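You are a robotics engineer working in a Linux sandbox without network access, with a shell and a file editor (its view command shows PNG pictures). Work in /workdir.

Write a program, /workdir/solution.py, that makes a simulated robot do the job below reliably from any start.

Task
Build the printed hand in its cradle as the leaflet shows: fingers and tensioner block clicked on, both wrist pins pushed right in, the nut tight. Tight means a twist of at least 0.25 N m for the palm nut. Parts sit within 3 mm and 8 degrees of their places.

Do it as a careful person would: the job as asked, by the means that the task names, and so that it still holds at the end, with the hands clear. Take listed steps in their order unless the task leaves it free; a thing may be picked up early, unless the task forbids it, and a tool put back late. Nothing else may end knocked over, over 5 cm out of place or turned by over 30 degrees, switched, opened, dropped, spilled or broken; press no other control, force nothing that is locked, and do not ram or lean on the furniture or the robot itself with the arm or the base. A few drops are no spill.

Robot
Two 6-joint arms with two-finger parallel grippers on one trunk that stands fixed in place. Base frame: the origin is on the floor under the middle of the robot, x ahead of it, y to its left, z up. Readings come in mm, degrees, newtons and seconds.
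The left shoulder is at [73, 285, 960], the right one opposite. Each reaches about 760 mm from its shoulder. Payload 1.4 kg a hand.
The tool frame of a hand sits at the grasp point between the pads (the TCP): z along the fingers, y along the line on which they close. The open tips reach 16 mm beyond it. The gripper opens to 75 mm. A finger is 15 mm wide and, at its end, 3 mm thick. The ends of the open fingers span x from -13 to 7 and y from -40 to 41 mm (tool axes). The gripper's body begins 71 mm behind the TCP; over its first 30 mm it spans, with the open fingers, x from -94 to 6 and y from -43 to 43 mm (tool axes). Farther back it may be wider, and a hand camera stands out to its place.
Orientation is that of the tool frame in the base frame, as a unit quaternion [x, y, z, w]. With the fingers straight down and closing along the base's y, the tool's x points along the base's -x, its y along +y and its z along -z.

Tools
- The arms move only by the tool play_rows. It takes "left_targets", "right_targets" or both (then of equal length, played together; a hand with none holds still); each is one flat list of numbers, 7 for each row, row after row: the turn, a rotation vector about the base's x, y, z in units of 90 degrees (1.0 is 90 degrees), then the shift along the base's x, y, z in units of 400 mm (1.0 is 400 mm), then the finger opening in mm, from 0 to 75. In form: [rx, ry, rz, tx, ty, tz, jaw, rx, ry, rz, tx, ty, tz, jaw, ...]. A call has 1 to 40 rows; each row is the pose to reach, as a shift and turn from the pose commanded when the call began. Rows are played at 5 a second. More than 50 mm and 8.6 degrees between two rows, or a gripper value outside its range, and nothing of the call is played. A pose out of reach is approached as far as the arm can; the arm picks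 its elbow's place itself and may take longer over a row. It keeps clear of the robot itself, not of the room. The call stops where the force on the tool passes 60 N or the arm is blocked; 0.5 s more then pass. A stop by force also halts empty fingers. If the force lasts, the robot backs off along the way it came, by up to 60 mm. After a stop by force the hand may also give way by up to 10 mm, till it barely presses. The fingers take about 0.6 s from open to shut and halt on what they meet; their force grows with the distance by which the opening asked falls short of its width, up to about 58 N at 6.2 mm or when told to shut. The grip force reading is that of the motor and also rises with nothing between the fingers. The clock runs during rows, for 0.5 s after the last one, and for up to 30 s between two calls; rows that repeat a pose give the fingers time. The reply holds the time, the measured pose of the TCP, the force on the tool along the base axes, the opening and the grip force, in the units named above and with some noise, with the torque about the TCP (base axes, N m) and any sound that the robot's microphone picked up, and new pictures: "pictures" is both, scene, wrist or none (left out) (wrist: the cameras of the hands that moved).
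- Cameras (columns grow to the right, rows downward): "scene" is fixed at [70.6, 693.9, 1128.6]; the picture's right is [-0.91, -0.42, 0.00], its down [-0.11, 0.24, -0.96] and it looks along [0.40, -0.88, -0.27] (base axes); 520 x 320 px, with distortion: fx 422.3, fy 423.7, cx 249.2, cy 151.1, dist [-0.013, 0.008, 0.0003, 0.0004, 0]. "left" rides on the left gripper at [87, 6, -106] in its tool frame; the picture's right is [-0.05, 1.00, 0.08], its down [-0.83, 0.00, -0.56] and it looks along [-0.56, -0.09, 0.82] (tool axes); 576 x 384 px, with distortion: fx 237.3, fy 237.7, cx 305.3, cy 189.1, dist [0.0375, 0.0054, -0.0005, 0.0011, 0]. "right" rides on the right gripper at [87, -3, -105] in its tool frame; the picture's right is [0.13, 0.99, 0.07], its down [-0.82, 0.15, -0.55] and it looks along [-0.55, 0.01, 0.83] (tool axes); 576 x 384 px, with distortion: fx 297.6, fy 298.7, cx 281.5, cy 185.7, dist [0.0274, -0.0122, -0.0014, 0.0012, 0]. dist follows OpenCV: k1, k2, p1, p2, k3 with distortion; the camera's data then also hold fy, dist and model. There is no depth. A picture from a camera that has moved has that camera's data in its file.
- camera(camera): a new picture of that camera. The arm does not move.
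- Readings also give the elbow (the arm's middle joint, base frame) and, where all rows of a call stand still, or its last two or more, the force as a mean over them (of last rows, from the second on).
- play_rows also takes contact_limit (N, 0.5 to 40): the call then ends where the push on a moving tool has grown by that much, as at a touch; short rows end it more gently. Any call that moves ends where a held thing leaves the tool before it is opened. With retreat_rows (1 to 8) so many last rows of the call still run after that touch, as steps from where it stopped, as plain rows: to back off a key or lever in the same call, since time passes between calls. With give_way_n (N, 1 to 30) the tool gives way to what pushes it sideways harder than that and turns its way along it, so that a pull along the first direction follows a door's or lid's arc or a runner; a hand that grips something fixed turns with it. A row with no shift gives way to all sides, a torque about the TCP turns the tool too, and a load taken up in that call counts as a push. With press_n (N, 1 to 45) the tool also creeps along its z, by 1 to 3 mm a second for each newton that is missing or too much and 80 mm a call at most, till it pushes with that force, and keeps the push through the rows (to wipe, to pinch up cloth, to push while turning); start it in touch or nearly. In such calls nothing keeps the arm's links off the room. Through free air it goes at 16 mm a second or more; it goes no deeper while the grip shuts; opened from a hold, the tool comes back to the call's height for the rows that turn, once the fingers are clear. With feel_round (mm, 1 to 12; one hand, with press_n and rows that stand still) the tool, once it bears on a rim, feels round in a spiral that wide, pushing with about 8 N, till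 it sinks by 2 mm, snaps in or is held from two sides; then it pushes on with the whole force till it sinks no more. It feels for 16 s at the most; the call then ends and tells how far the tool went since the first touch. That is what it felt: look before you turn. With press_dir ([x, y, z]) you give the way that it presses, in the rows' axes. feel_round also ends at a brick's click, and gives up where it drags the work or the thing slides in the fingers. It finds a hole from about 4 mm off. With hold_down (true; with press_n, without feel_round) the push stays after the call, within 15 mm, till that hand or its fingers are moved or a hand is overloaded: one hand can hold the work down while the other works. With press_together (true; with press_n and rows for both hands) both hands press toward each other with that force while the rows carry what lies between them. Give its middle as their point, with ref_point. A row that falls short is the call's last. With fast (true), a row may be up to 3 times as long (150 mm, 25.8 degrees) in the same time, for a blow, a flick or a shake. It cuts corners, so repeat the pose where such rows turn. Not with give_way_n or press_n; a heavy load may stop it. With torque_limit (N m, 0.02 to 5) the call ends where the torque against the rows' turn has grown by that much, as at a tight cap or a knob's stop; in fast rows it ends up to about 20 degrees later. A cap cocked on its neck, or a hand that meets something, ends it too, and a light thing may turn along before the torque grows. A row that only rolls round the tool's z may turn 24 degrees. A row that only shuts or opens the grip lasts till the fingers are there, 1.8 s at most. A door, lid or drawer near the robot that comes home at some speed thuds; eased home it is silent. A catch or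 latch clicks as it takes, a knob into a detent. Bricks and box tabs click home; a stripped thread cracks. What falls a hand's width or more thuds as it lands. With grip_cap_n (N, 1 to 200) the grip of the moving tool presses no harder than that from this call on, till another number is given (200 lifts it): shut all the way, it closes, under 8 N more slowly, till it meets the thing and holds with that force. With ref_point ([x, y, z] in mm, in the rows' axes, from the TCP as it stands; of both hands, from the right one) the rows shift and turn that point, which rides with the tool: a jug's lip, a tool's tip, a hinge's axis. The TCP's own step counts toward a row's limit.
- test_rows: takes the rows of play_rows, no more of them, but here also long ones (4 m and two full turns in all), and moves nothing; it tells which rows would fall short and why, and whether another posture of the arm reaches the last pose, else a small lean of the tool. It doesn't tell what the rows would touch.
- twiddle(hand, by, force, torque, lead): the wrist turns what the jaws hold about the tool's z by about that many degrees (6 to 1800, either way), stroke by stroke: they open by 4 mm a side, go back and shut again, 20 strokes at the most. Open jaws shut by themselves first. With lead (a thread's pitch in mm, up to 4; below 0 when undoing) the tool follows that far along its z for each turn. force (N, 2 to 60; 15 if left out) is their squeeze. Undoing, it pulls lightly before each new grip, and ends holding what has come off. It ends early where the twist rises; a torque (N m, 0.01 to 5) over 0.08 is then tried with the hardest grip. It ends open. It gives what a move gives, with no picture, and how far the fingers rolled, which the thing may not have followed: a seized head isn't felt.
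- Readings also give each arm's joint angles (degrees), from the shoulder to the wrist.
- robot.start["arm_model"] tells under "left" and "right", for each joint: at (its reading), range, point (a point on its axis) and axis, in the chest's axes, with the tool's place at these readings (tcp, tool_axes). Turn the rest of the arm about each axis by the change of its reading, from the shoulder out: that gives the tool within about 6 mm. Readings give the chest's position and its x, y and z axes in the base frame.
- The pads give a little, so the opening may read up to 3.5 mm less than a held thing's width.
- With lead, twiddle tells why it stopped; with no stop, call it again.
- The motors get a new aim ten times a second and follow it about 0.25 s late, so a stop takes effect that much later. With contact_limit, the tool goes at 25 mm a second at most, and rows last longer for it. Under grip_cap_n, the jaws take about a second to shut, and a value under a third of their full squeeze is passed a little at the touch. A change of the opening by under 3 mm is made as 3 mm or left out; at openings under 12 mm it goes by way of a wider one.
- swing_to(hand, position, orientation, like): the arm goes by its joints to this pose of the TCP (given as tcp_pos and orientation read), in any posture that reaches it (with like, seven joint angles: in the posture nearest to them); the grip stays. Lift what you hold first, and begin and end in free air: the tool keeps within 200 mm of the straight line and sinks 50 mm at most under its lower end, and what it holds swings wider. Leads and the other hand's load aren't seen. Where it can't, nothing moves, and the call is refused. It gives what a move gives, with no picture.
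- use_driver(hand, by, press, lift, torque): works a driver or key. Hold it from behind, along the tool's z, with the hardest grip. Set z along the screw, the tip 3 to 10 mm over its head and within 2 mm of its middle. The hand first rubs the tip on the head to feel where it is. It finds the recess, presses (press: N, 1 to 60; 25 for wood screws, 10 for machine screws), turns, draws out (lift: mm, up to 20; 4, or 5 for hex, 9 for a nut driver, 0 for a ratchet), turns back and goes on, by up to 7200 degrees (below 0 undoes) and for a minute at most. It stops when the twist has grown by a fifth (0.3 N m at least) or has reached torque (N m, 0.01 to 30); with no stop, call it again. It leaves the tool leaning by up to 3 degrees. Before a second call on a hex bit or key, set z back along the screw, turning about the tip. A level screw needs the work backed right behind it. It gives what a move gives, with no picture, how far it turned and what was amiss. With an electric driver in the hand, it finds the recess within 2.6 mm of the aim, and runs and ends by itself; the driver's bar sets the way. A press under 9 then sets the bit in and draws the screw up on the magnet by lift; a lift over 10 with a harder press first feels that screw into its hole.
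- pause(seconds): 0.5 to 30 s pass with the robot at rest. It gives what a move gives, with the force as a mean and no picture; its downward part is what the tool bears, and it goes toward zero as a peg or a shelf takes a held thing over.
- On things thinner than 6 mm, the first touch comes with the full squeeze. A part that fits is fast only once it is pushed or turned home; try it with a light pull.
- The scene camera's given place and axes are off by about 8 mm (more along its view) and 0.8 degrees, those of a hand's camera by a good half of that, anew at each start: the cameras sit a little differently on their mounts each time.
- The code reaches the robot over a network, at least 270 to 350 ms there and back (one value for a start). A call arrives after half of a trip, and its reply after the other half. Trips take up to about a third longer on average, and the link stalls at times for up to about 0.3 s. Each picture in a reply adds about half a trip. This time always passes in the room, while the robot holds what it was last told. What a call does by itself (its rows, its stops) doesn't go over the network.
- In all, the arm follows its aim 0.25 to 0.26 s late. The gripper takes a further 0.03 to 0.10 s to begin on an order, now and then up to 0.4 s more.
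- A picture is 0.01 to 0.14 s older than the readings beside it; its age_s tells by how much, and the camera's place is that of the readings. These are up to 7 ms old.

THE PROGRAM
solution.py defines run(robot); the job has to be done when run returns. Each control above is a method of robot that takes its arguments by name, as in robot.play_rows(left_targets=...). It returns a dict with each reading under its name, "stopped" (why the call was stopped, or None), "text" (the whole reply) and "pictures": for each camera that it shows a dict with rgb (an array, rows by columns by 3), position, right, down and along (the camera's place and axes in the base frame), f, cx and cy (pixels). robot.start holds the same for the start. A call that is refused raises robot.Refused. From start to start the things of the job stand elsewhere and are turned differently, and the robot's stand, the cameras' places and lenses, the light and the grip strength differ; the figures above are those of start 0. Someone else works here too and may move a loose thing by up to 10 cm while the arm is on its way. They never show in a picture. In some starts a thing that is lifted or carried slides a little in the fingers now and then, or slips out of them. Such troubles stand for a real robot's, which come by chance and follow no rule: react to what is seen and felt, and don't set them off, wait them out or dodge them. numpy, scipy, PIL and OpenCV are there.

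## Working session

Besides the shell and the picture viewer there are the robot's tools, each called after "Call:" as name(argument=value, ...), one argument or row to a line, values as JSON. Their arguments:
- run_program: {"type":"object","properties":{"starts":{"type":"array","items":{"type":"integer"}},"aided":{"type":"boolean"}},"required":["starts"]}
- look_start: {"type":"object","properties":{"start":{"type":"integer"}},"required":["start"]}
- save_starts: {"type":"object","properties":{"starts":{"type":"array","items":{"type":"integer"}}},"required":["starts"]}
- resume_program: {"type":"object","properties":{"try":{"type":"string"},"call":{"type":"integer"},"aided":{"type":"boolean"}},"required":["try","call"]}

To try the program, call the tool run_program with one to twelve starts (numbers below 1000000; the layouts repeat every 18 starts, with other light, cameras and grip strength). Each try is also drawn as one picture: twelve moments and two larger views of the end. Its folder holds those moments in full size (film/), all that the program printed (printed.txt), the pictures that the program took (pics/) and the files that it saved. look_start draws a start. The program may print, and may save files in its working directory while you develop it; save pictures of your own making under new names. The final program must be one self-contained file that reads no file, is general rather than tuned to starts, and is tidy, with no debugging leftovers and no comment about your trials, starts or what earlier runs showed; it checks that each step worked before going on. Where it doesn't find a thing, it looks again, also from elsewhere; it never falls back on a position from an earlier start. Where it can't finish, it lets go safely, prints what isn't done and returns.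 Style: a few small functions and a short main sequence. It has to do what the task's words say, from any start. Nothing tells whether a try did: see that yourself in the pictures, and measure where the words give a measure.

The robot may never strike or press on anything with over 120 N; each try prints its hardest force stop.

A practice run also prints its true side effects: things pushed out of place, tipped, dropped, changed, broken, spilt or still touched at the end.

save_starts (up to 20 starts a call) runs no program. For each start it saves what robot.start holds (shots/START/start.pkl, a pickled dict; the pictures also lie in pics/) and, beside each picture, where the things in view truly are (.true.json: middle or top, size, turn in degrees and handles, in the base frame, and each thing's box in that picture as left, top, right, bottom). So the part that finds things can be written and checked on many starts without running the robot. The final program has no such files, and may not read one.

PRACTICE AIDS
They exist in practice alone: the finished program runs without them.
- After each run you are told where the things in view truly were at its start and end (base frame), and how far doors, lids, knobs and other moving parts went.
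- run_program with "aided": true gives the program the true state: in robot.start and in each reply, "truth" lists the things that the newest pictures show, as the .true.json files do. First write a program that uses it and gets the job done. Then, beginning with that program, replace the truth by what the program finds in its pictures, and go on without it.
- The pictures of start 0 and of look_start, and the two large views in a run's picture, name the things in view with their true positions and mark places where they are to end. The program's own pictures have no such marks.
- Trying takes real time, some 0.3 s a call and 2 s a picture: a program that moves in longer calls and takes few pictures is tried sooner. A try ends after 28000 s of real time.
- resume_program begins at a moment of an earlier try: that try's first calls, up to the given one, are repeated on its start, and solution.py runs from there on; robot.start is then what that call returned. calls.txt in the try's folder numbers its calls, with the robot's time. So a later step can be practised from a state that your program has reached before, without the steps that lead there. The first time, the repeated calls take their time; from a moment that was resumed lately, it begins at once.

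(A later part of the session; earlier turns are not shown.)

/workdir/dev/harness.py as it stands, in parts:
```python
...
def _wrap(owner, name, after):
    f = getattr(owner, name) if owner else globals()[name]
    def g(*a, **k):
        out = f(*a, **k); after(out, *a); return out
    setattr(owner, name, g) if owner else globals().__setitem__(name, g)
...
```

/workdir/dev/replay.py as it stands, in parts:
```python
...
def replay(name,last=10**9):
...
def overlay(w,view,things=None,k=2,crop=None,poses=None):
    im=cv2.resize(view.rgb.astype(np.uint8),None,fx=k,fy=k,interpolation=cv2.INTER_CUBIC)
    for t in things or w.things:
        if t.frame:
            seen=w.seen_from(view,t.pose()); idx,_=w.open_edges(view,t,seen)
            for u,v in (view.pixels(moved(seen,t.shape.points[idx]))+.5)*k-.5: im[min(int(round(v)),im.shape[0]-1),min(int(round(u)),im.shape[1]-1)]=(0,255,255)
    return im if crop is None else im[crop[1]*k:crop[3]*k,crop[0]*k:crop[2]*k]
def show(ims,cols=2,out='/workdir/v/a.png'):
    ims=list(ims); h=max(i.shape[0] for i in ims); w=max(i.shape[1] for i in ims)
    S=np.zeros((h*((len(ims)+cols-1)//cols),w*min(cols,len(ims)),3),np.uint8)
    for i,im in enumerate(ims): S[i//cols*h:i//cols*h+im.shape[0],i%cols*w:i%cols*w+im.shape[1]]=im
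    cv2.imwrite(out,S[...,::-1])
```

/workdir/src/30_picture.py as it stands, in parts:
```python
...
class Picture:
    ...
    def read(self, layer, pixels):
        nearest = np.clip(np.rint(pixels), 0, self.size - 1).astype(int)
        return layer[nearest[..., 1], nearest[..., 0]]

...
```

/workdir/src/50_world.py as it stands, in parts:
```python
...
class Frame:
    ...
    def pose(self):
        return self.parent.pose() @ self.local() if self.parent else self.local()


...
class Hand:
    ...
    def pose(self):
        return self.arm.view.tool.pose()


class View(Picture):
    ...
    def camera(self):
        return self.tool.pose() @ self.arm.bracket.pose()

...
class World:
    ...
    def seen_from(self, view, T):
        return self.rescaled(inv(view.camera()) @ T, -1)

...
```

```bash
cd /workdir && cat src/30_picture.py; cat dev/harness.py; cat dev/replay.py; cat dev/brief.py; cat dev/calls.py; cat dev/recs.py
```

```text
# ---------------------------------------------------------------- pictures

TONES = np.array([[0.3, 0.59, 0.11], [0.7, -0.59, -0.11], [-0.24, -0.47, 0.71]])


class Picture:
    """A camera picture without its lens distortion, as brightness and two colour differences."""

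    def __init__(self, data):
        self.K = np.array([[data['f'], 0, data['cx']], [0, data.get('fy', data['f']), data['cy']], [0, 0, 1]])
        self.size = np.array(data['rgb'].shape[1::-1])
        grid = cv2.initUndistortRectifyMap(self.K, np.array(data.get('dist', np.zeros(5)), float), None, self.K,
                                           tuple(self.size), cv2.CV_32FC2)[0]
        rgb = cv2.remap(np.float32(data['rgb']), grid, None, cv2.INTER_CUBIC, borderMode=cv2.BORDER_REPLICATE).clip(0, 255)
        self.rgb, self.tones = np.uint8(rgb.round()), cv2.transform(cv2.GaussianBlur(rgb, (0, 0), 0.6), TONES)
        self.free, self.grains = np.pad(((grid > 3) & (grid < self.size - 4)).all(2)[2:-2, 2:-2], 2), {}

    def pixels(self, points):
        return points[..., :2] / np.maximum(points[..., 2:], 1) * np.diag(self.K)[:2] + self.K[:2, 2]

    def rays(self, pixels):
        return np.insert(np.asarray(pixels, float), 2, 1, axis=-1) @ inv(self.K).T

    def read(self, layer, pixels):
        nearest = np.clip(np.rint(pixels), 0, self.size - 1).astype(int)
        return layer[nearest[..., 1], nearest[..., 0]]

    def shows(self, pixels):
        return self.read(self.free, pixels)

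    def slopes(self, pixels, across, reach):
        """Edge strength at half-pixel steps across the given places."""
        steps = np.arange(-2 * reach - 2, 2 * reach + 3) / 2
        lines = pixels @ [[1], [1j]] + across @ [[1], [1j]] * (steps + np.reshape([-1.2j, 0, 1.2j], (3, 1, 1)))
        profile = sum(cv2.remap(self.tones, np.float32(line.real), np.float32(line.imag), cv2.INTER_CUBIC,
                                borderMode=cv2.BORDER_REPLICATE) for line in lines) / 3
        change = (profile[:, 2:] - profile[:, :-2]) ** 2 @ np.ones(3, np.float32)
        return steps[1:-1], np.sqrt(change / (profile[:, 1:-1, 0] / 100 + 0.2))

    def nearest_edges(self, pixels, across, reach):
        """Offset to the likeliest edge across each place, and how clear it is (0 to 1)."""
        steps, slope = self.slopes(pixels, across, reach)
        before, middle, after = slope[:, :-2], slope[:, 1:-1], slope[:, 2:]
        clear = np.where((middle >= before) & (middle > after), middle ** 2 / (middle ** 2 + 25), 0)
        best = np.arange(len(pixels)), (clear * middle ** 0.3 * np.exp(-(steps[1:-1] / reach) ** 2)).argmax(1)
        bend = np.minimum(before[best] - 2 * middle[best] + after[best], -1e-6)
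        return steps[1:-1][best[1]] + np.clip(0.25 * (before[best] - after[best]) / bend, -0.5, 0.5), clear[best]

    def outline(self, shape, T, index):
        """Pixels of a shape's edge points at pose T, and the directions across them."""
        points = moved(T, shape.points[index])
        pixels = self.pixels(points)
        along = unit(self.pixels(points + 0.1 * shape.tangents[index] @ T[:3, :3].T) - pixels)
        return points, pixels, along[:, ::-1] * (1, -1)

    def grain(self, blur):
        """The doubled direction of the edges at each pixel, up to 10000 long where they are clear."""
        if blur not in self.grains:
            dx, dy = (cv2.Sobel(self.tones, -1, *order) / 8 for order in ((1, 0), (0, 1)))
            xx, yy, xy = (product @ np.ones(3, np.float32) for product in (dx * dx, dy * dy, dx * dy))
            gain = 10000 * self.free / (xx + yy + 16 * (self.tones[..., 0] / 100 + 0.2))
            self.grains[blur] = np.int16(cv2.GaussianBlur(np.dstack([(xx - yy) * gain, 2 * xy * gain]), (0, 0), blur))
        return self.grains[blur]

    def agreement(self, shape, poses, index, blur):
        """How well the given edge points lie on edges of like direction, for many poses."""
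        points, tangents, scores = shape.points[index].T, shape.tangents[index].T, []
        ends = np.float32(np.insert([[points], [points + tangents]], 3, 1, axis=2))
        for batch in np.array_split(np.float32(self.K @ np.asarray(poses)[:, :3]), len(poses) // 200 + 1):
            seen = batch @ ends
            column, row = np.moveaxis(seen[:, :, :2], 2, 0) / np.maximum(seen[:, :, 2], 1)
            u, v = column[1] - column[0], row[1] - row[0]
            found = cv2.remap(self.grain(blur), column[0], row[0], cv2.INTER_LINEAR)
            scores.append(((found[..., 0] * (v * v - u * u) - found[..., 1] * (2 * u * v)) / (u * u + v * v + 1e-9)).mean(1))
        return np.concatenate(scores) / 10000

    def unexplained(self, shape, T, centre, count=72):
        """How much of the picture around a point a shaded drawing of the shape at pose T leaves unexplained."""
        step = 2.3 * shape.radius / centre[2] * self.K[0, 0] / count
        pixels = self.pixels(centre) + step * (np.dstack(np.meshgrid(range(count), range(count))) - count / 2)
        paints, facing = shape.looks(inv(T)[:3, 3], moved(inv(T), 2 * centre[2] * self.rays(pixels.reshape(-1, 2))))
        drawing = np.float32(np.c_[paints.any(1), paints, facing, facing ** 2]).reshape(count, count, -1)
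        shade = cv2.GaussianBlur(drawing[..., 0], (0, 0), count / 16)
        ground = np.dstack([1 + 0 * shade, pixels / 100, shade, *np.gradient(shade)]) * (1 - drawing[..., :1])
        shown = self.shows(pixels)
        layers = cv2.GaussianBlur(np.dstack([drawing, ground]), (0, 0), 1 / step)[shown]
        tones = cv2.remap(self.tones, np.float32(pixels), None, cv2.INTER_LINEAR)[shown]
        return np.sum((tones - layers @ np.linalg.lstsq(layers.T @ layers, layers.T @ tones, rcond=1e-8)[0]) ** 2)

    def fit(self, shape, guess, index, spread):
        """The pose that lays the given edge points on the picture's edges, and the weight of its six numbers."""
        T, prior = guess, np.diag(np.array(spread, float) ** -2)
        for reach in (4, 3, 3, 2, 2, 2, 1.5, 1.5):
            points, pixels, across = self.outline(shape, T, index)
            offset, clear = self.nearest_edges(pixels, across, reach)
            pull = across * np.diag(self.K)[:2] / points[:, 2:]
            pull = np.c_[pull, -(pull * points[:, :2]).sum(1) / points[:, 2]] @ T[:3, :3]
            slopes = np.c_[np.radians(np.cross(shape.points[index], pull)), pull]
            noise = 0.35 * reach
            weight = 0.25 * clear * shape.share[index] * self.shows(pixels) / (noise + offset ** 2 / noise) ** 2
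            firmness = slopes.T * weight @ slopes
            step = np.linalg.solve(firmness + prior, slopes.T * weight @ offset - prior @ twist(inv(guess) @ T))
            T = T @ untwist(1.3 * step)
        return T, firmness




# ================= development harness
import pickle, sys, time, traceback, zlib
np.set_printoptions(suppress=True, precision=1, linewidth=200)
_run = run; ONLY = None
def _f(v, p=1): return '[' + ' '.join('%.*f' % (p, x) for x in v) + ']'
class Logged:
    def __init__(s, robot):
        s.r, s.start, s.Refused, s.n, s.truth = robot, robot.start, robot.Refused, 0, None
        s.f = None if getattr(robot, 'replay', 0) == 1 else open('log.pkl', 'wb'); s.put('start', {}, robot.start)
    def put(s, name, kw, r):
        if s.f: pickle.dump(zlib.compress(pickle.dumps((name, kw, r)), 1), s.f); s.f.flush()
    def __getattr__(s, name):
        def call(**kw):
            r = getattr(s.r, name)(**kw); s.n += 1; s.put(name, kw, r); s.last = r
            if r.get('truth') and r.get('pictures'): s.truth = r['truth']
            extra = [l for l in r['text'].split('\n') if not l.startswith(('t:', 'left_', 'right_', 'chest', 'left joints', 'right joints', 'picture', 'truth', 'stops so'))] if name != 'camera' else []
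            o = {k: v for k, v in kw.items() if 'targets' not in k and k != 'press_dir'}
            if extra:
                h = kw.get('hand') or ('left' if 'left_targets' in kw else 'right')
                print(f'    #{s.n} {name} F={r.get(h + "_ft_force")} w={r.get(h + "_opening")}', ' | '.join(extra)[:300])
            return r
        return call
def _wrap(owner, name, after):
    f = getattr(owner, name) if owner else globals()[name]
    def g(*a, **k):
        out = f(*a, **k); after(out, *a); return out
    setattr(owner, name, g) if owner else globals().__setitem__(name, g)
def _truth(w, p):
    if not LOG.truth or not p.frame: return ''
    m = w.middle(p); t = min(LOG.truth, key=lambda t: norm(np.array(t['centre']) - m) + 30 * (p.name.split()[-1] not in t['name']))
    return f"| true {_f(np.array(t['centre']) - m)} {t['yaw']:.0f} {t.get('tilt')}" if p.name.split()[-1] in t['name'] else ''
def _pose(T): return _f(np.r_[T[:3, 3], yaw_of(T), np.degrees(np.arccos(np.clip(T[2, 2], -1, 1)))], 0)
def _plan(out, w, arms, p, c):
    g, relay = out
    print(f'#{LOG.n} t={time.process_time():.0f} PLAN {p.name} at', _pose(p.pose()), *([g.arm.side, 'cost %.0f w %.0f' % (g.cost, g.width), 'lean %.0f' % np.degrees(np.arcsin(-(p.pose() @ g.hold)[2, 0])), g.slack if any(g.slack) else ''] if g else ['NONE']), '' if relay is None else f'relay {_pose(relay)}')
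_wrap(None, 'plan', _plan)
_wrap(World, 'find', lambda out, w, t, views, *a: len(views) < 18 and print(f'  #{LOG.n} find {t.name} {len(views)}v {t.score:.2f}', _pose(t.pose()) if out else 'NOT FOUND', _truth(w, t)))
def _track(out, w, v, t, *a):
    t.seen = out
    if out:
        a, b = moved(out.pose, t.shape.middle), moved(w.seen_from(v, t.pose()), t.shape.middle)
        t.news = 'e=%.2f c=%.2f lat %.1f ray %.1f rot %.1f' % (out.edges, out.colours, norm(np.cross(a, unit(b))), norm(a) - norm(b), norm(twist(inv(out.pose) @ w.seen_from(v, t.pose()))[:3]))
    else: t.news = 'unseen'
_wrap(World, 'track', _track)
_wrap(Builder, 'confirm', lambda out, b, p: print(f'  #{LOG.n} confirm {out} {p.news}', _truth(b.world, p)))
_wrap(Builder, 'inspect_hold', lambda out, b, p, *a: print(f'  #{LOG.n} hold w={b.arm.opening} {p.news}', _f(twist(p.frame.local() @ b.grasp.hold)), _truth(b.world, p)))
def _off(b, p): return _f(twist(inv(b.seat(p)) @ p.pose()))
_wrap(Builder, 'lower', lambda out, b, p, *a: print(f'  #{LOG.n} LOWER {p.name}', _off(b, p), 'base', _off(b, p.base) if p.base is not b.cradle else ''))
_wrap(Builder, 'mount', lambda out, b, p, *a: print(f'  #{LOG.n} RESULT {p.name} {p.news}', _off(b, p), _truth(b.world, p)))
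_wrap(Builder, 'fasten', lambda out, b, p: print(f'  #{LOG.n} FAST {p.name} {out} real={time.time() - T0:.0f}'))
_wrap(None, 'plan_bridge', lambda out, w, arms, palm, spot, *a: print(f'  #{LOG.n} BRIDGE', out[0].side, _f(moved(inv(spot), out[2])), _f(out[0].joints(out[1]), 0)))
_wrap(Builder, 'wind', lambda out, b, c, w: print(f'  #{LOG.n} WIND {out:.2f} z={b.parts[13].places[0][2, 3]:.1f}', *TQ) or TQ.clear()); TQ = []
_wrap(Arm, 'turn', lambda out, arm, poses, *a: TQ.append('%d:%.0f/%.0f' % (len(poses), 100 * arm.torque[2], norm((arm.tool() - poses[-1])[:3, 3]))))
def _press(out, arm, T, force=(0, 0, 0), *a):
    if norm(force) > 4.5: print(f'      #{LOG.n} press {norm(force):.0f}', _f(arm.force, 0), _f(arm.torque, 2), _f(twist(inv(T) @ arm.tool())), arm.sounds.upper())
_wrap(Arm, 'press', _press)
_wrap(Arm, 'grip', lambda out, arm, jaw, *a: jaw == 0 and a and print(f'      #{LOG.n} grip {a} w={arm.opening}', LOG.last[arm.side + '_gripper_force'], arm.sounds.upper() if a else ''))
T0 = time.time()
_add = Builder.add
def _add2(b, p):
    try: return _add(b, p)
    except Exception: traceback.print_exc(file=sys.stdout); b.recover(p)
Builder.add = _add2
_wrap(Builder, 'take_stock', lambda out, b: print('STOCK scale %.3f level %.1f' % (b.world.scale, b.world.level), _pose(b.cradle.pose()), _pose(b.world.things[-1].pose()), ' '.join('%.2f' % p.score if p.frame else 'NO:' + p.name for p in b.parts)))
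_wrap(Builder, '__init__', lambda out, b, *a: globals().__setitem__('B', b))
def run(robot):
    global LOG
    LOG = Logged(robot); out = sys.stdout
    if LOG.f: sys.stdout = open('log.txt', 'w', buffering=1)
    try: _run(LOG)
    except Exception: traceback.print_exc(file=sys.stdout)
    finally: sys.stdout = out
# offline replay of a logged run with the current solution.py (dev build). b=replay('008_start18', 38) stops before call 39.
import sys,pickle,json,zlib
exec(compile(open('/workdir/solution.py').read(),'solution.py','exec'))
class Stop(BaseException): pass
def records(name):
    f=open(f'/workdir/runs/{name}/log.pkl','rb')
    while True:
        try: yield pickle.loads(zlib.decompress(pickle.load(f)))
        except EOFError: return
class Replay:
    replay=1
    class Refused(Exception): pass
    def __init__(s,name,last): s.it=records(name); s.start=next(s.it)[2]; s.n=0; s.last=last
    nxt=None; prev=None
    def peek(s):
        if s.nxt is None:
            try: s.nxt=next(s.it)
            except StopIteration: raise Stop()
        return s.nxt
    def take(s):
        out=s.peek(); s.nxt=None; s.n+=1; LOG.n=s.n-1
        if s.n>s.last: raise Stop()
        if out[0]!='camera': s.prev=out[2]
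        return out[2]
    def __getattr__(s,name):
        def call(**kw):
            if name=='camera':
                while s.peek()[0]!='camera': B.arm.note(s.take())
                return s.take()
            nm,k,r=s.peek()
            if 'grip_cap_n' in kw:
                while nm=='play_rows' and 'grip_cap_n' not in k: B.arm.note(s.take()); nm,k,r=s.peek()
            if nm==name and ('grip_cap_n' in k)==('grip_cap_n' in kw): return s.take()
            LOG.n=s.n-1
            return {**(s.prev or s.start),'stopped':None}
        return call
_init=Builder.__init__
def _init2(b,r): globals()['B']=b; _init(b,r)
Builder.__init__=_init2
_plan0=plan
def replay(name,last=10**9):
    import re
    R={int(m[0]):list(map(float,m[1].split())) for m in re.findall(r'#(\d+) t=\d+ PLAN.*relay \[(.*)\]',open(f'/workdir/runs/{name}/log.txt').read())}
    def plan2(*a):
        g,relay=_plan0(*a); r=R.get(LOG.n)
        if relay is not None and r and norm(relay[:2,3]-r[:2])>3: relay=at(*r[:2],0,r[3]-yaw_of(relay))@at(*-relay[:2,3])@relay
        return g,relay
    globals()['plan']=plan2
    try: run(Replay(name,last))
    except Stop: pass
    return B
def overlay(w,view,things=None,k=2,crop=None,poses=None):
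    im=cv2.resize(view.rgb.astype(np.uint8),None,fx=k,fy=k,interpolation=cv2.INTER_CUBIC)
    for t in things or w.things:
        if t.frame:
            seen=w.seen_from(view,t.pose()); idx,_=w.open_edges(view,t,seen)
            for u,v in (view.pixels(moved(seen,t.shape.points[idx]))+.5)*k-.5: im[min(int(round(v)),im.shape[0]-1),min(int(round(u)),im.shape[1]-1)]=(0,255,255)
    return im if crop is None else im[crop[1]*k:crop[3]*k,crop[0]*k:crop[2]*k]
def show(ims,cols=2,out='/workdir/v/a.png'):
    ims=list(ims); h=max(i.shape[0] for i in ims); w=max(i.shape[1] for i in ims)
    S=np.zeros((h*((len(ims)+cols-1)//cols),w*min(cols,len(ims)),3),np.uint8)
    for i,im in enumerate(ims): S[i//cols*h:i//cols*h+im.shape[0],i%cols*w:i%cols*w+im.shape[1]]=im
    cv2.imwrite(out,S[...,::-1])
# one line per start: per part: relays, troubles, result
import sys,re,glob
for f in sorted(glob.glob(f'/workdir/runs/{sys.argv[1]}*/log.txt')):
    out=[];cur=None
    for l in open(f):
        if l.startswith('STOCK'): out.append(' '.join(re.findall(r'NO:[a-z ]+',l)))
        elif m:=re.match(r'#(\d+) t=\d+ PLAN (.*?) at',l):
            n=''.join(w[0] for w in m[2].split()) if ' ' in m[2] else m[2]
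            out.append('+' if n==cur else f' | {m[1]} {n}'); cur=n
        elif m:=re.match(r'([a-z ]+): (.*)',l): out.append(f' <{m[2][-14:]}>')
        elif 'LOWER' in l: out.append('L')
        elif 'BRIDGE' in l: out.append('B')
        elif 'WIND' in l: out.append('w')
        elif 'confirm False' in l: out.append('?')
        elif 'FAST' in l: out.append('.' if 'True' in l else ' FAIL')
        elif 'Error' in l: out.append(' '+l.strip()[:60])
        elif 'left the tool' in l: out.append('D')
        elif 'blocked' in l: out.append('b')
        if m:=re.search(r'heard: (\w+)',l): out.append('s' if m[1]=='snap' else f'({m[1]})')
    print(f.split('/')[-2][9:]+':',''.join(out))
# python3 dev/calls.py RUN first last [words]: z/force per move, truth of things whose name has one of the words per picture
import pickle,zlib,sys,numpy as np
name,a,b=sys.argv[1],int(sys.argv[2]),int(sys.argv[3]); words=sys.argv[4:]
f=open(f'/workdir/runs/{name}/log.pkl','rb'); n=0; tcp=np.zeros(3)
while n<=b:
    try: z=pickle.load(f)
    except EOFError: break
    if n>=a:
        nm,kw,r=pickle.loads(zlib.decompress(z))
        if nm=='camera': print(f'\n{n} PIC',r.get('heard',''),[(t['name'][:9],*map(int,t['centre']),int(t['yaw']),t.get('tilt')) for t in r.get('truth',[]) if any(w in t['name'] for w in words) and np.linalg.norm(t['centre']-tcp)<110])
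        else:
            h=kw.get('hand') or ('left' if 'left_targets' in kw else 'right'); tcp=np.array(r[h+'_tcp_pos'])
            print(f"{n}:z{tcp[2]:.1f} F{r[h+'_ft_force'][2]:.0f} w{r[h+'_opening']:.0f}{r.get('heard','')}",end=' ')
    n+=1
import pickle,zlib,re,sys,numpy as np
def recs(name,pics=None):
    f=open(f'/workdir/runs/{name}/log.pkl','rb'); n=-1
    while True:
        try: z=pickle.load(f)
        except EOFError: return
        n+=1
        if pics is None or pics==(len(z)>20000): yield (n,*pickle.loads(zlib.decompress(z)))
def text(name): return open(f'/workdir/runs/{name}/log.txt').read()
def scale_of(name): return float(re.search(r'scale (\S+)',text(name))[1])
```

```bash
cd /workdir && python3 dev/brief.py 020; head -20 runs/020_start21/log.txt | cut -c1-220; grep -n "PLAN tens" -A6 runs/020_start19/log.txt | head -20 | cut -c1-200; cat dev/pics.py
```

```text
19:  | 58 palm+L. | 117 cuffLLLL. | 189 fwpL <nd was held up> FAIL | 278 swp+L FAIL | 376 tb?+?+?+?+?+?+?+? <d not be taken>+?+?+?+?+?+?+?+? <d not be taken>+?+?+?+?+?+?+?+? <d not be taken>+?+?+?+?+?+?+?+? <d not be taken>+?+?+?+?+?+?+?+? <d not be taken>
20:  | 41 palmL. | 76 cuffL. | 111 fwpL <nd was held up> FAIL | 195 swpL <nd was held up> FAIL | 279 tbsL.
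21:  | 41 palm?+?+?+?+?+?+?+? <d not be taken>+?+?+?+?+?+?+?+? <d not be taken>+?+?+?+?+?+?+?+? <d not be taken>+?+?+?+?+?+?+?+? <d not be taken>+?+?+?+?+?+?+?+? <d not be taken>
24:  | 57 palm+L. | 126 cuff+L. | 192 fwp+LL FAIL | 309 swp?+?++LLLL FAIL | 477 tbsL.
27:  | 57 palmL. | 97 cuff+LLLLL. | 209 fwpLLLLLL < did not go in>+LLLLLL < did not go in>+LLLLLL < did not go in>+LL FAIL | 635 swp+LL <nd was held up> FAIL | 759 tbLs.
28:  | 41 palm?++L. | 109 cuffLLLL. | 194 fwp+L FAIL | 285 swp+L <nd was held up> FAIL | 379 tbLLs.
29:  | 41 palmL. | 81 cuff+LL. | 154 fwp+L FAIL | 265 swp+L FAIL | 359 tb?+?+?+LLb FAIL
30:  | 40 palm++L. | 131 cuff+L. | 194 fwp+?+?+?++L <nd was held up> FAIL | 341 swp+LL <nd was held up> FAIL | 479 tbLLLLLL < did not go in>+LLLLLL < did not go in>+Ls.
31:  | 41 palmL. | 67 cuffLLLL. | 151 fwp+LLLLLL <nd was held up> FAIL | 303 swp+L <nd was held up> FAIL | 406 tbLsL.
33:  | 41 palmL. | 72 cuff+LLLLLL < did not go in>+LLLLLL < did not go in> <nd was held up>+?+LLLLL. | 519 fwp?++L <nd was held up> FAIL | 647 swp+L <nd was held up> FAIL | 752 tbLs.
34:  | 58 palm?+L. | 115 cuff+LLLLLL. | 250 fwp+?+L FAIL | 348 swp+L FAIL | 431 tbLs.
35:  | 41 palm?++L. | 126 cuffLLLL. | 205 fwp+LL FAIL | 307 swp <nd was held up>++LL FAIL | 437 tbLLs.
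STOCK scale 0.876 level 733.3 [344 -352 750 -4 0] [555 -380 733 -3 0] 0.49 0.30 0.35 0.32 0.25 0.32 0.28 0.33 0.41 0.26 0.28 0.40 0.73 0.44 0.60 0.37 0.37 0.41
#41 t=55 PLAN palm at [215 -127 733 17 0] right cost 6 w 13 lean -6  
  #44 confirm True e=0.58 c=0.69 lat 0.1 ray -0.9 rot 1.3 | true [-0.0 -0.4 -1.9] -73 0
  #47 find palm 1v 0.19 NOT FOUND 
  #66 find palm 8v 0.48 [215 -126 734 17 0] 
  #66 confirm False e=0.08 c=0.07 lat 0.1 ray 0.1 rot 3.5 
#66 t=57 PLAN palm at [215 -126 734 17 0] right cost 6 w 13 lean -6  
  #69 confirm True e=0.58 c=0.73 lat 0.6 ray -0.8 rot 1.0 | true [0.0 0.0 -1.9] -73 0
  #72 find palm 1v 0.19 NOT FOUND 
  #90 find palm 8v 0.48 [215 -127 734 17 0] 
  #90 confirm False e=0.06 c=0.06 lat 5.1 ray 1.8 rot 2.0 
#90 t=59 PLAN palm at [215 -127 734 17 0] right cost 6 w 13 lean -6  
  #93 confirm True e=0.58 c=0.71 lat 0.7 ray -0.6 rot 1.0 | true [0.0 0.2 -1.8] -73 0
  #96 find palm 1v 0.19 NOT FOUND 
  #114 find palm 8v 0.48 [215 -127 734 17 0] 
  #114 confirm False e=0.08 c=0.07 lat 0.3 ray -1.1 rot 3.4 
#114 t=60 PLAN palm at [215 -127 734 17 0] right cost 6 w 13 lean -6  
  #117 confirm True e=0.58 c=0.71 lat 0.8 ray -0.6 rot 1.0 | true [0.0 0.2 -1.8] -73 0
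  #120 find palm 1v 0.19 NOT FOUND 
  #138 find palm 8v 0.49 [215 -126 734 17 0] 
88:#376 t=77 PLAN tensioner block at [218 -3 743 168 1] right cost 4 w 24 lean -1  
89-  #378 confirm True e=0.68 c=0.72 lat 0.4 ray -1.7 rot 0.9 
90-  #382 find tensioner block 1v 0.38 NOT FOUND 
91-  #401 find tensioner block 8v 0.48 [217 -3 743 168 0] 
92-  #401 confirm False unseen 
93:#401 t=80 PLAN tensioner block at [217 -3 743 168 0] right cost 4 w 24 lean -0  
94-  #404 confirm True e=0.64 c=0.69 lat 1.2 ray -0.5 rot 0.9 
95-  #407 find tensioner block 1v 0.38 NOT FOUND 
96-  #426 find tensioner block 8v 0.48 [218 -3 743 -12 0] 
97-  #426 confirm False e=0.12 c=0.59 lat 4.1 ray 0.3 rot 0.9 
98:#426 t=83 PLAN tensioner block at [218 -3 743 -12 0] right cost 4 w 24 lean -0  
99-  #429 confirm True e=0.56 c=0.73 lat 1.4 ray -1.1 rot 1.7 
100-  #432 find tensioner block 1v 0.38 NOT FOUND 
101-  #451 find tensioner block 8v 0.48 [217 -3 743 -13 0] 
102-  #451 confirm False unseen 
103:#451 t=86 PLAN tensioner block at [217 -3 743 -13 0] right cost 4 w 24 lean 0  
104-  #454 confirm True e=0.61 c=0.72 lat 1.1 ray -1.5 rot 0.9 
105-  #457 find tensioner block 1v 0.38 NOT FOUND 
106-  #476 find tensioner block 8v 0.48 [217 -3 743 -12 0] 
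107-  #476 confirm False unseen 
# python3 dev/pics.py 008_start19 43 65 [-c cols] [-s scale] [--crop l t r b] : pictures of those calls (or the last picture before) -> v/a.png
import sys,pickle,zlib,argparse,cv2,numpy as np
a=argparse.ArgumentParser(); a.add_argument('items',nargs='+'); a.add_argument('-c',type=int,default=3); a.add_argument('-s',type=float,default=1); a.add_argument('--crop',type=int,nargs=4); a.add_argument('-o',default='v/a.png'); a=a.parse_args()
ims=[]; P={}
for it in a.items:
    if '_' in it:
        P={}; f=open(f'/workdir/runs/{it}/log.pkl','rb'); n=0
        while True:
            try: z=pickle.load(f)
            except EOFError: break
            if len(z)>20000: P[n]=z
            n+=1
        continue
    lo,_,hi=it.partition('-')
    for n in ([k for k in P if int(lo)<=k<=int(hi)] if hi else [max(k for k in P if k<=int(lo))]):
        for cam,d in pickle.loads(zlib.decompress(P[n]))[2]['pictures'].items():
            im=np.array(d['rgb'],np.uint8)
            if a.crop: im=im[a.crop[1]:a.crop[3],a.crop[0]:a.crop[2]]
            im=cv2.resize(im,None,fx=a.s,fy=a.s,interpolation=cv2.INTER_CUBIC if a.s>1 else cv2.INTER_AREA)
            cv2.putText(im,f'{n}{cam[0]}',(2,12),0,.45,(255,0,0),1); ims.append(im)
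h=max(i.shape[0] for i in ims); w=max(i.shape[1] for i in ims); c=min(a.c,len(ims))
S=np.zeros((h*((len(ims)+c-1)//c),w*c,3),np.uint8)
for i,im in enumerate(ims): S[i//c*h:i//c*h+im.shape[0],i%c*w:i%c*w+im.shape[1]]=im
cv2.imwrite(a.o,S[...,::-1]); print(len(ims),S.shape)
```

```bash
cd /workdir && python3 dev/pics.py 020_start21 44 47 020_start19 378 382 -c 2 -s 0.8
```

```text
4 (614, 922, 3)
```

View /workdir/v/a.png

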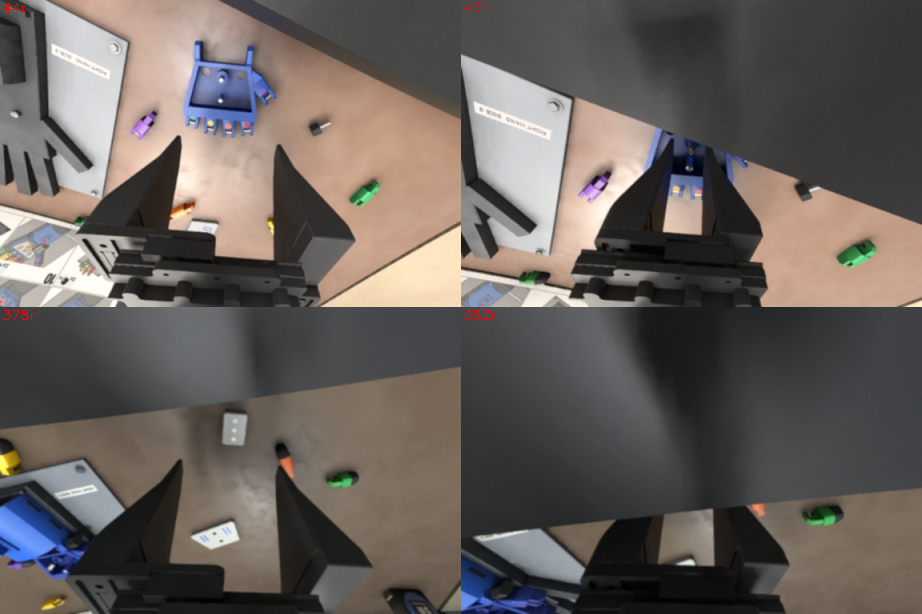

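```bash
cd /workdir; awk '/PLAN cuff/{f=1} f' runs/020_start33/log.txt | head -42 | cut -c1-170
```

```text
#72 t=62 PLAN cuff at [643 3 735 -27 1] left cost 16 w 15 lean 48  relay [324 -54 735 -45 0]
  #77 confirm True e=0.57 c=0.85 lat 1.8 ray 1.9 rot 1.0 | true [-3.8 1.0 0.6] -116 0
  #80 confirm True e=0.51 c=0.96 lat 4.5 ray 0.7 rot 0.8 | true [-4.5 -2.5 0.8] -116 0
  #95 hold w=13.8 e=0.48 c=0.85 lat 1.8 ray 1.1 rot 0.8 [-0.3 1.4 0.5 4.9 -1.6 -0.6] | true [-4.3 -0.5 -0.2] -117 6
  #97 hold w=13.8 e=0.46 c=0.56 lat 2.5 ray 0.6 rot 0.8 [-1.0 1.8 0.6 2.8 -0.9 -1.1] | true [-3.0 1.0 1.9] -135 1
#103 t=62 PLAN cuff at [324 -54 735 -45 0] right cost 5 w 15 lean 11  
  #109 confirm True e=0.63 c=0.89 lat 1.0 ray 0.6 rot 0.8 | true [-0.1 -1.7 0.8] -135 0
  #112 confirm True e=0.45 c=0.84 lat 0.4 ray 0.5 rot 0.5 | true [-0.4 -1.2 0.8] -135 0
  #116 hold w=13.8 e=0.41 c=0.80 lat 2.9 ray 0.4 rot 0.3 [-0.4 -0.1 0.0 1.7 1.9 -0.3] | true [-2.6 -2.3 0.6] -136 0
  #118 hold w=13.8 e=0.37 c=0.71 lat 0.4 ray 1.3 rot 1.7 [-1.2 -1.5 -0.2 1.9 1.6 0.3] | true [-1.9 -3.4 0.9] -91 1
  #121 hold w=13.8 e=0.43 c=0.75 lat 0.8 ray 1.1 rot 2.6 [-3.0 -1.7 0.1 1.9 0.2 0.6] | true [-2.3 -2.6 1.4] -91 1
  #131 hold w=14.1 e=0.38 c=0.73 lat 1.8 ray -0.7 rot 1.9 [-2.6 -1.9 0.0 2.0 0.8 0.4] | true [-0.5 -2.6 1.6] -91 2
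  #131 LOWER cuff [-0.1 -0.2 -0.1 -0.9 -1.0 25.3] base [-0.2 -0.3 0.0 2.0 -0.5 0.4]
  #133 hold w=14.4 e=0.30 c=0.74 lat 2.0 ray -0.2 rot 1.3 [-2.7 -2.4 1.1 2.5 2.3 0.4] | true [1.9 -2.6 3.1] -91 7
  #136 hold w=14.4 e=0.33 c=0.74 lat 1.3 ray 0.3 rot 2.4 [-2.0 -3.4 1.3 2.4 2.8 0.3] | true [1.0 -2.6 2.5] -89 7
  #146 hold w=14.1 e=0.48 c=0.78 lat 2.2 ray -0.4 rot 3.8 [-3.0 -3.7 1.2 2.5 1.8 0.4] | true [0.8 -3.2 2.1] -90 6
  #146 LOWER cuff [1.6 -0.5 0.3 -1.3 2.4 4.5] base [0.0 0.0 -0.4 1.9 0.3 0.2]
  #148 hold w=14.1 e=0.36 c=0.76 lat 1.2 ray 1.2 rot 0.6 [-2.5 -4.0 1.6 2.3 1.2 0.9] | true [0.2 -2.9 3.1] -90 6
  #150 hold w=14.1 e=0.40 c=0.76 lat 0.3 ray 0.8 rot 0.5 [-2.5 -4.2 1.5 2.2 1.1 1.1] | true [0.0 -2.0 2.9] -90 5
  #164 hold w=14.1 e=0.46 c=0.79 lat 1.2 ray -0.3 rot 1.9 [-3.2 -4.3 1.5 2.2 0.4 1.1] | true [0.4 -2.3 2.6] -90 4
  #164 LOWER cuff [0.8 0.1 -0.0 -3.3 2.6 4.2] base [-0.0 -0.1 -0.1 2.0 0.0 0.3]
  #166 hold w=14.1 e=0.42 c=0.77 lat 0.7 ray 0.6 rot 2.0 [-5.1 -4.6 1.8 2.3 -1.0 1.5] | true [-0.2 -2.2 2.9] -90 5
  #168 hold w=14.1 e=0.43 c=0.78 lat 0.8 ray 1.0 rot 0.3 [-4.9 -4.5 1.8 2.4 -1.1 1.8] | true [-0.2 -2.1 3.9] -90 6
  #177 hold w=14.1 e=0.44 c=0.77 lat 0.4 ray -0.0 rot 0.3 [-4.9 -4.4 1.8 2.4 -1.2 1.8] | true [0.2 -1.5 3.7] -90 6
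  #177 LOWER cuff [0.8 -0.4 0.1 -1.6 2.5 5.0] base [-0.0 -0.1 -0.3 1.8 0.2 0.2]
  #179 hold w=14.1 e=0.43 c=0.79 lat 0.1 ray 0.3 rot 0.3 [-4.9 -4.1 1.8 2.2 -1.3 1.9] | true [-0.2 -1.9 3.1] -90 6
  #182 hold w=13.8 e=0.43 c=0.78 lat 0.2 ray 0.6 rot 0.3 [-4.8 -4.1 1.8 2.1 -1.3 2.0] | true [0.1 -1.9 3.8] -90 6
  #197 hold w=13.8 e=0.44 c=0.77 lat 0.3 ray -0.6 rot 0.4 [-4.7 -4.2 1.8 2.3 -1.3 2.0] | true [-0.1 -1.0 3.6] -90 5
  #197 LOWER cuff [1.0 0.0 -0.1 -1.7 2.5 4.1] base [-0.0 -0.0 -0.2 2.0 -0.0 0.2]
  #199 hold w=13.8 e=0.43 c=0.78 lat 0.1 ray 0.1 rot 0.4 [-4.6 -3.8 1.9 2.1 -1.2 2.0] | true [-0.5 -1.7 3.7] -90 5
  #204 hold w=13.8 e=0.41 c=0.78 lat 0.2 ray -0.4 rot 0.2 [-4.7 -3.8 1.9 2.1 -1.2 1.8] | true [-0.5 -1.2 3.9] -90 6
  #212 hold w=13.8 e=0.44 c=0.77 lat 0.2 ray 0.0 rot 0.2 [-4.6 -3.9 1.9 2.2 -1.2 1.9] | true [0.1 -1.4 3.2] -90 5
  #212 LOWER cuff [0.3 1.1 -0.2 -5.1 2.0 10.7] base [-0.0 -0.1 -0.5 1.8 0.2 0.2]
cuff: it did not go in
  #217 hold w=13.8 e=0.43 c=0.85 lat 0.6 ray 0.9 rot 1.0 [-3.7 -3.6 1.9 2.3 -1.1 2.2] | true [-0.4 -0.0 4.7] 16 6
#222 t=70 PLAN cuff at [332 -68 735 105 0] right cost 5 w 15 lean 12  
  #224 confirm True e=0.60 c=0.95 lat 4.8 ray 6.5 rot 3.1 | true [-2.0 -0.2 0.7] 16 0
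  #227 confirm True e=0.42 c=0.90 lat 8.8 ray 5.3 rot 1.4 | true [-3.5 9.2 0.9] 16 0
  #232 hold w=13.8 e=0.32 c=0.73 lat 7.1 ray -0.1 rot 2.0 [0.5 1.6 -0.3 -6.7 -3.4 -2.7] | true [-6.6 3.0 -4.0] 16 0
  #235 hold w=13.8 e=0.29 c=0.65 lat 0.8 ray 0.6 rot 0.8 [0.5 1.7 -0.3 -6.7 -3.4 -2.7] | true [4.9 3.2 -3.2] -91 2
  #238 hold w=13.8 e=0.31 c=0.65 lat 1.2 ray 0.2 rot 0.9 [0.9 1.8 -0.8 -7.3 -3.3 -2.9] | true [4.6 3.7 -4.0] -91 1
  #252 hold w=13.8 e=0.33 c=0.64 lat 1.9 ray -0.2 rot 2.0 [1.0 1.7 -1.1 -7.6 -3.4 -3.1] | true [5.6 3.4 -2.8] -91 5
```

```bash
cd /workdir && cat > /tmp/t1.py <<'EOF'
import sys,io,contextlib
sys.argv=['x']
exec(open('/workdir/dev/replay.py').read())
ims=[]
want={112,116,121,146,227,232}
def grab(out,b,p,*a):
    if LOG.n in want: ims.append(overlay(b.world,b.arm.view,[p],2,(130,20,430,280)))
_wrap(Builder,'inspect_hold',grab); _wrap(Builder,'confirm',grab)
with contextlib.redirect_stdout(io.StringIO()): b=replay('020_start33',233)
show(ims,3)
EOF
time python3 /tmp/t1.py
```

```text
real	0m56.398s
user	0m56.294s
sys	0m0.342s
```

View /workdir/v/a.png

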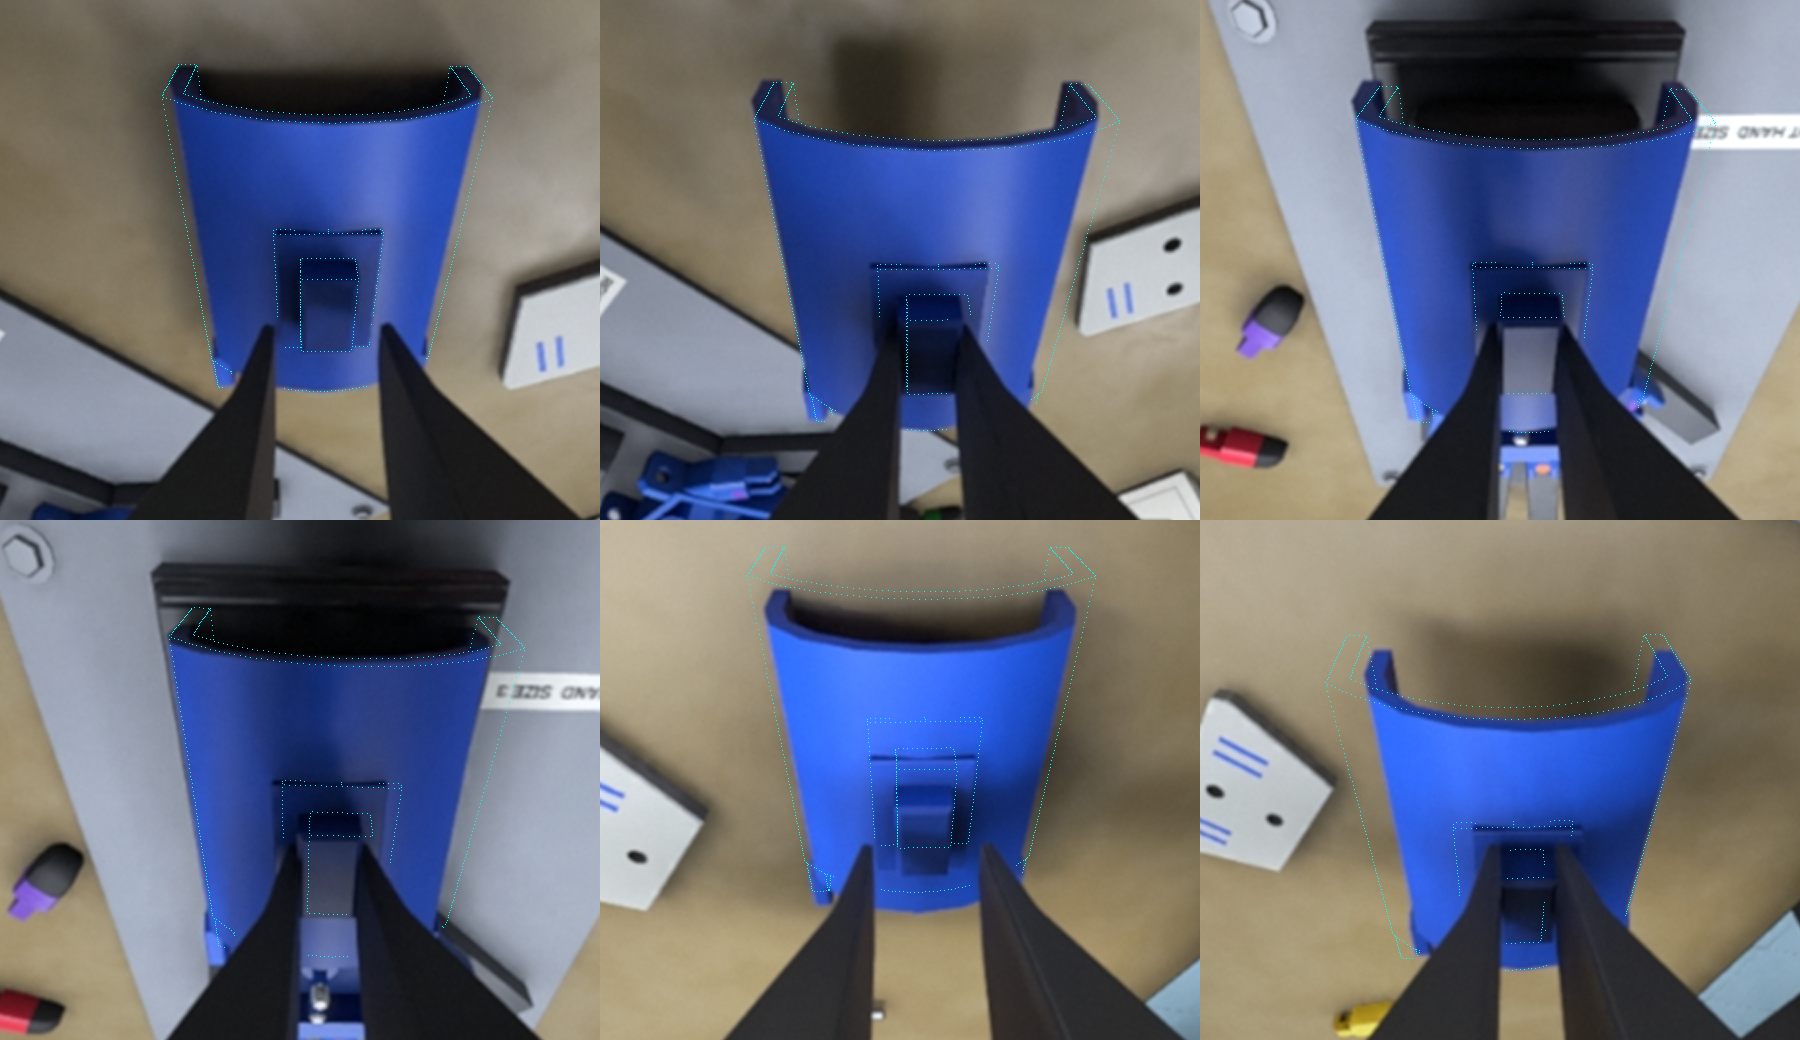

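```bash
cd /workdir && cat > dev/harvest.py <<'EOF'
# python3 dev/harvest.py RUN [last]: replays a run and stores light copies of each view with the poses (camera frame, kit units) of the things
import sys,io,contextlib
NAME=sys.argv[1]; LAST=int(sys.argv[2]) if len(sys.argv)>2 else 10**9
exec(open('/workdir/dev/replay.py').read())
OUT={}
def grab(kind):
    def g(out,b,p=None,*a):
        v,w=b.arm.view,b.world
        OUT[LOG.n]=dict(kind=kind,part=p and p.name,side=v.arm.side,K=v.K,rgb=v.rgb,free=np.packbits(v.free),scale=w.scale,camera=v.camera(),bracket=v.arm.bracket.pose(),opening=v.arm.opening,
            seen={t.name:w.seen_from(v,t.pose()) for t in w.things if t.frame},mounted=[t.name for t in b.parts if t.mounted],truth=LOG.truth)
    return g
_wrap(Builder,'look',grab('look')); _wrap(Builder,'inspect_hold',grab('hold')); _wrap(Builder,'confirm',grab('confirm'))
with contextlib.redirect_stdout(io.StringIO()): b=replay(NAME,LAST)
pickle.dump(OUT,open(f'/workdir/runs/{NAME}/views.pkl','wb')); print(NAME,len(OUT),max(OUT))
EOF
cat dev/fitmodel.py | head -70; grep -n "cuff" dev/pm.py dev/params.json | cut -c1-400; df -h /workdir | tail -1
(for s in 20 24 29 31; do python3 dev/harvest.py 020_start$s; done > /tmp/h1.txt 2>&1 &) ; for s in 33 27 30; do python3 dev/harvest.py 020_start$s; done; cat /tmp/h1.txt
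```

```text
exec(open('dev/sfm.py').read().split("if __name__")[0])
exec(open('src/10_geometry.py').read());exec(open('src/30_picture.py').read());exec(open('dev/pm.py').read())
SC=json.load(open('data/scales.json'))
class Fit:
    """obs: (picture, model, [var names], fn(vars)->T incl. scale)"""
    def __init__(s): s.v={}; s.v0={}; s.sig={}; s.obs=[]; s.P0=dict(P)
    def var(s,n,x,sig): 
        if n not in s.v: s.v[n]=np.array(x,float); s.v0[n]=np.array(x,float); s.sig[n]=np.ones(len(x))*sig
        return n
    def step(s,reach,free=(),psig=2.,only=None,quiet=False):
        off={};n=0
        for k in s.v: off[k]=n; n+=len(s.v[k])
        free=list(free); N=n+len(free); H=np.zeros((N,N)); g=np.zeros(N)
        for k in s.v:
            i=off[k]+np.arange(len(s.v[k])); H[i,i]+=s.sig[k]**-2; g[i]+=(s.v0[k]-s.v[k])/s.sig[k]**2
        for j,k in enumerate(free): H[n+j,n+j]+=psig**-2; g[n+j]+=(s.P0[k]-P[k])/psig**2*.3
        s.sh={};dv={};st={}
        for m in set(o[1] for o in s.obs):
            s.sh[m]=Shape(MODELS[m](NS(P)),2.5 if m=='cradle' else 1.2); L=[];I=[]
            for j,k in enumerate(free):
                d=(np.vstack([c for c,_ in MODELS[m](NS({**P,k:P[k]+.01}))])-s.sh[m].corners)/.01
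                if abs(d).max()>1e-6: L.append(d);I.append(n+j)
            dv[m]=(np.array(L).reshape(len(L),len(s.sh[m].corners),3),I)
        s.score=[]
        for pic,m,names,fn in s.obs:
            sh=s.sh[m]; T=fn(*[s.v[k] for k in names]); s.score.append(0)
            idx=sh.edges(inv(T)[:3,3]); X,px,nr=pic.outline(sh,T,idx); k=pic.shows(px)&(X[:,2]>20)
            if k.sum()<15: continue
            idx,X,px,nr=idx[k],X[k],px[k],nr[k]; r,c=pic.nearest_edges(px,nr,reach)
            a=nr*np.diag(pic.K)[:2]/X[:,2:]; D=np.c_[a,-(a*X[:,:2]).sum(1)/X[:,2]]
            J=[];I=[]
            for k in names:
                for j in range(len(s.v[k])):
                    s.v[k][j]+=1e-3; T2=fn(*[s.v[q] for q in names]); s.v[k][j]-=1e-3
                    J.append(((moved(T2,sh.points[idx])-X)*D).sum(1)/1e-3); I.append(off[k]+j)
            R=sh.rows[idx]; d=dv[m][0]; dp=d[:,R[:,0].astype(int)]*(1-R[:,3:4])+d[:,R[:,1].astype(int)]*R[:,3:4]
            J=np.vstack([np.array(J),((dp@T[:3,:3].T)*D).sum(2)]).T; I=np.array(I+dv[m][1])
            sg=max(.4,reach*.3); w=c*sh.share[idx]/(1+(r/sg)**2)**2/sg**2*.1
            H[np.ix_(I,I)]+=(J.T*w)@J; g[I]+=(J.T*w)@r
            st.setdefault(m,[]).extend(abs(r[c>.5])); s.score[-1]=np.mean(c*(abs(r)<1))
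        d=np.linalg.solve(H,g)*1.4; s.sd=dict(zip(free,np.sqrt(np.diag(inv(H)))[n:]))
        for k in s.v: s.v[k]+=d[off[k]:off[k]+len(s.v[k])]
        for j,k in enumerate(free): P[k]+=d[n+j]
        if not quiet: print(reach,' '.join('%s %.2f'%(m,np.median(v)) for m,v in sorted(st.items())))
    def draw(s,pic,z=3,model=None,size=None):
        im=cv2.resize((255*(pic.rgb[...,::-1]/255)**.7).astype(np.uint8),None,fx=z,fy=z,interpolation=cv2.INTER_CUBIC); c=None
        for p,m,names,fn in s.obs:
            if p is not pic: continue
            sh=s.sh[m]; T=fn(*[s.v[k] for k in names]); X,px,nr=pic.outline(sh,T,sh.edges(inv(T)[:3,3])); k=pic.shows(px)&(X[:,2]>20)
            if m==model and k.any() and (c is None or k.sum()/X[:,2].mean()>best): c=(px[k].min(0)+px[k].max(0))/2*z; best=k.sum()/X[:,2].mean()
            for u in px[k]: cv2.circle(im,tuple((((u+.5)*z-.5)*8).astype(int).tolist()),6,(0,255,0),-1,cv2.LINE_AA,3)
        if size: im=cv2.getRectSubPix(im,size,tuple(c.round()))
        return im[::-1,::-1]
def grid(ims,cols,out='v/a.png'):
    ims=list(ims)+[ims[0]*0]*(-len(ims)%cols); cv2.imwrite(out,np.vstack([np.hstack(ims[i:i+cols]) for i in range(0,len(ims),cols)]))
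def mount(s,h):
    d=pickle.load(open(f'shots/{s}/start.pkl','rb')); return inv(fk(h,np.delete(d['arm_model'][h]['at'],2)))@campose(d['pictures'][h]),d
def keep(keys):
    o=json.load(open('dev/params.json')) if os.path.exists('dev/params.json') else {}
    o.update({k:round(float(P[k]),3) for k in keys}); json.dump(o,open('dev/params.json','w'))
dev/pm.py:68:def cuff(p):
dev/pm.py:76:MODELS=dict(cradle=cradle,palm=palm,bar=bar,block=block,nut=nut,pin=pin,cover=cover,cuff=cuff)
/dev/vda        252G  4.9G   77G   6% /
020_start33 114 788
020_start27 132 792
020_start30 116 725
020_start20 41 316
020_start24 69 512
020_start29 66 488
020_start31 76 462
```

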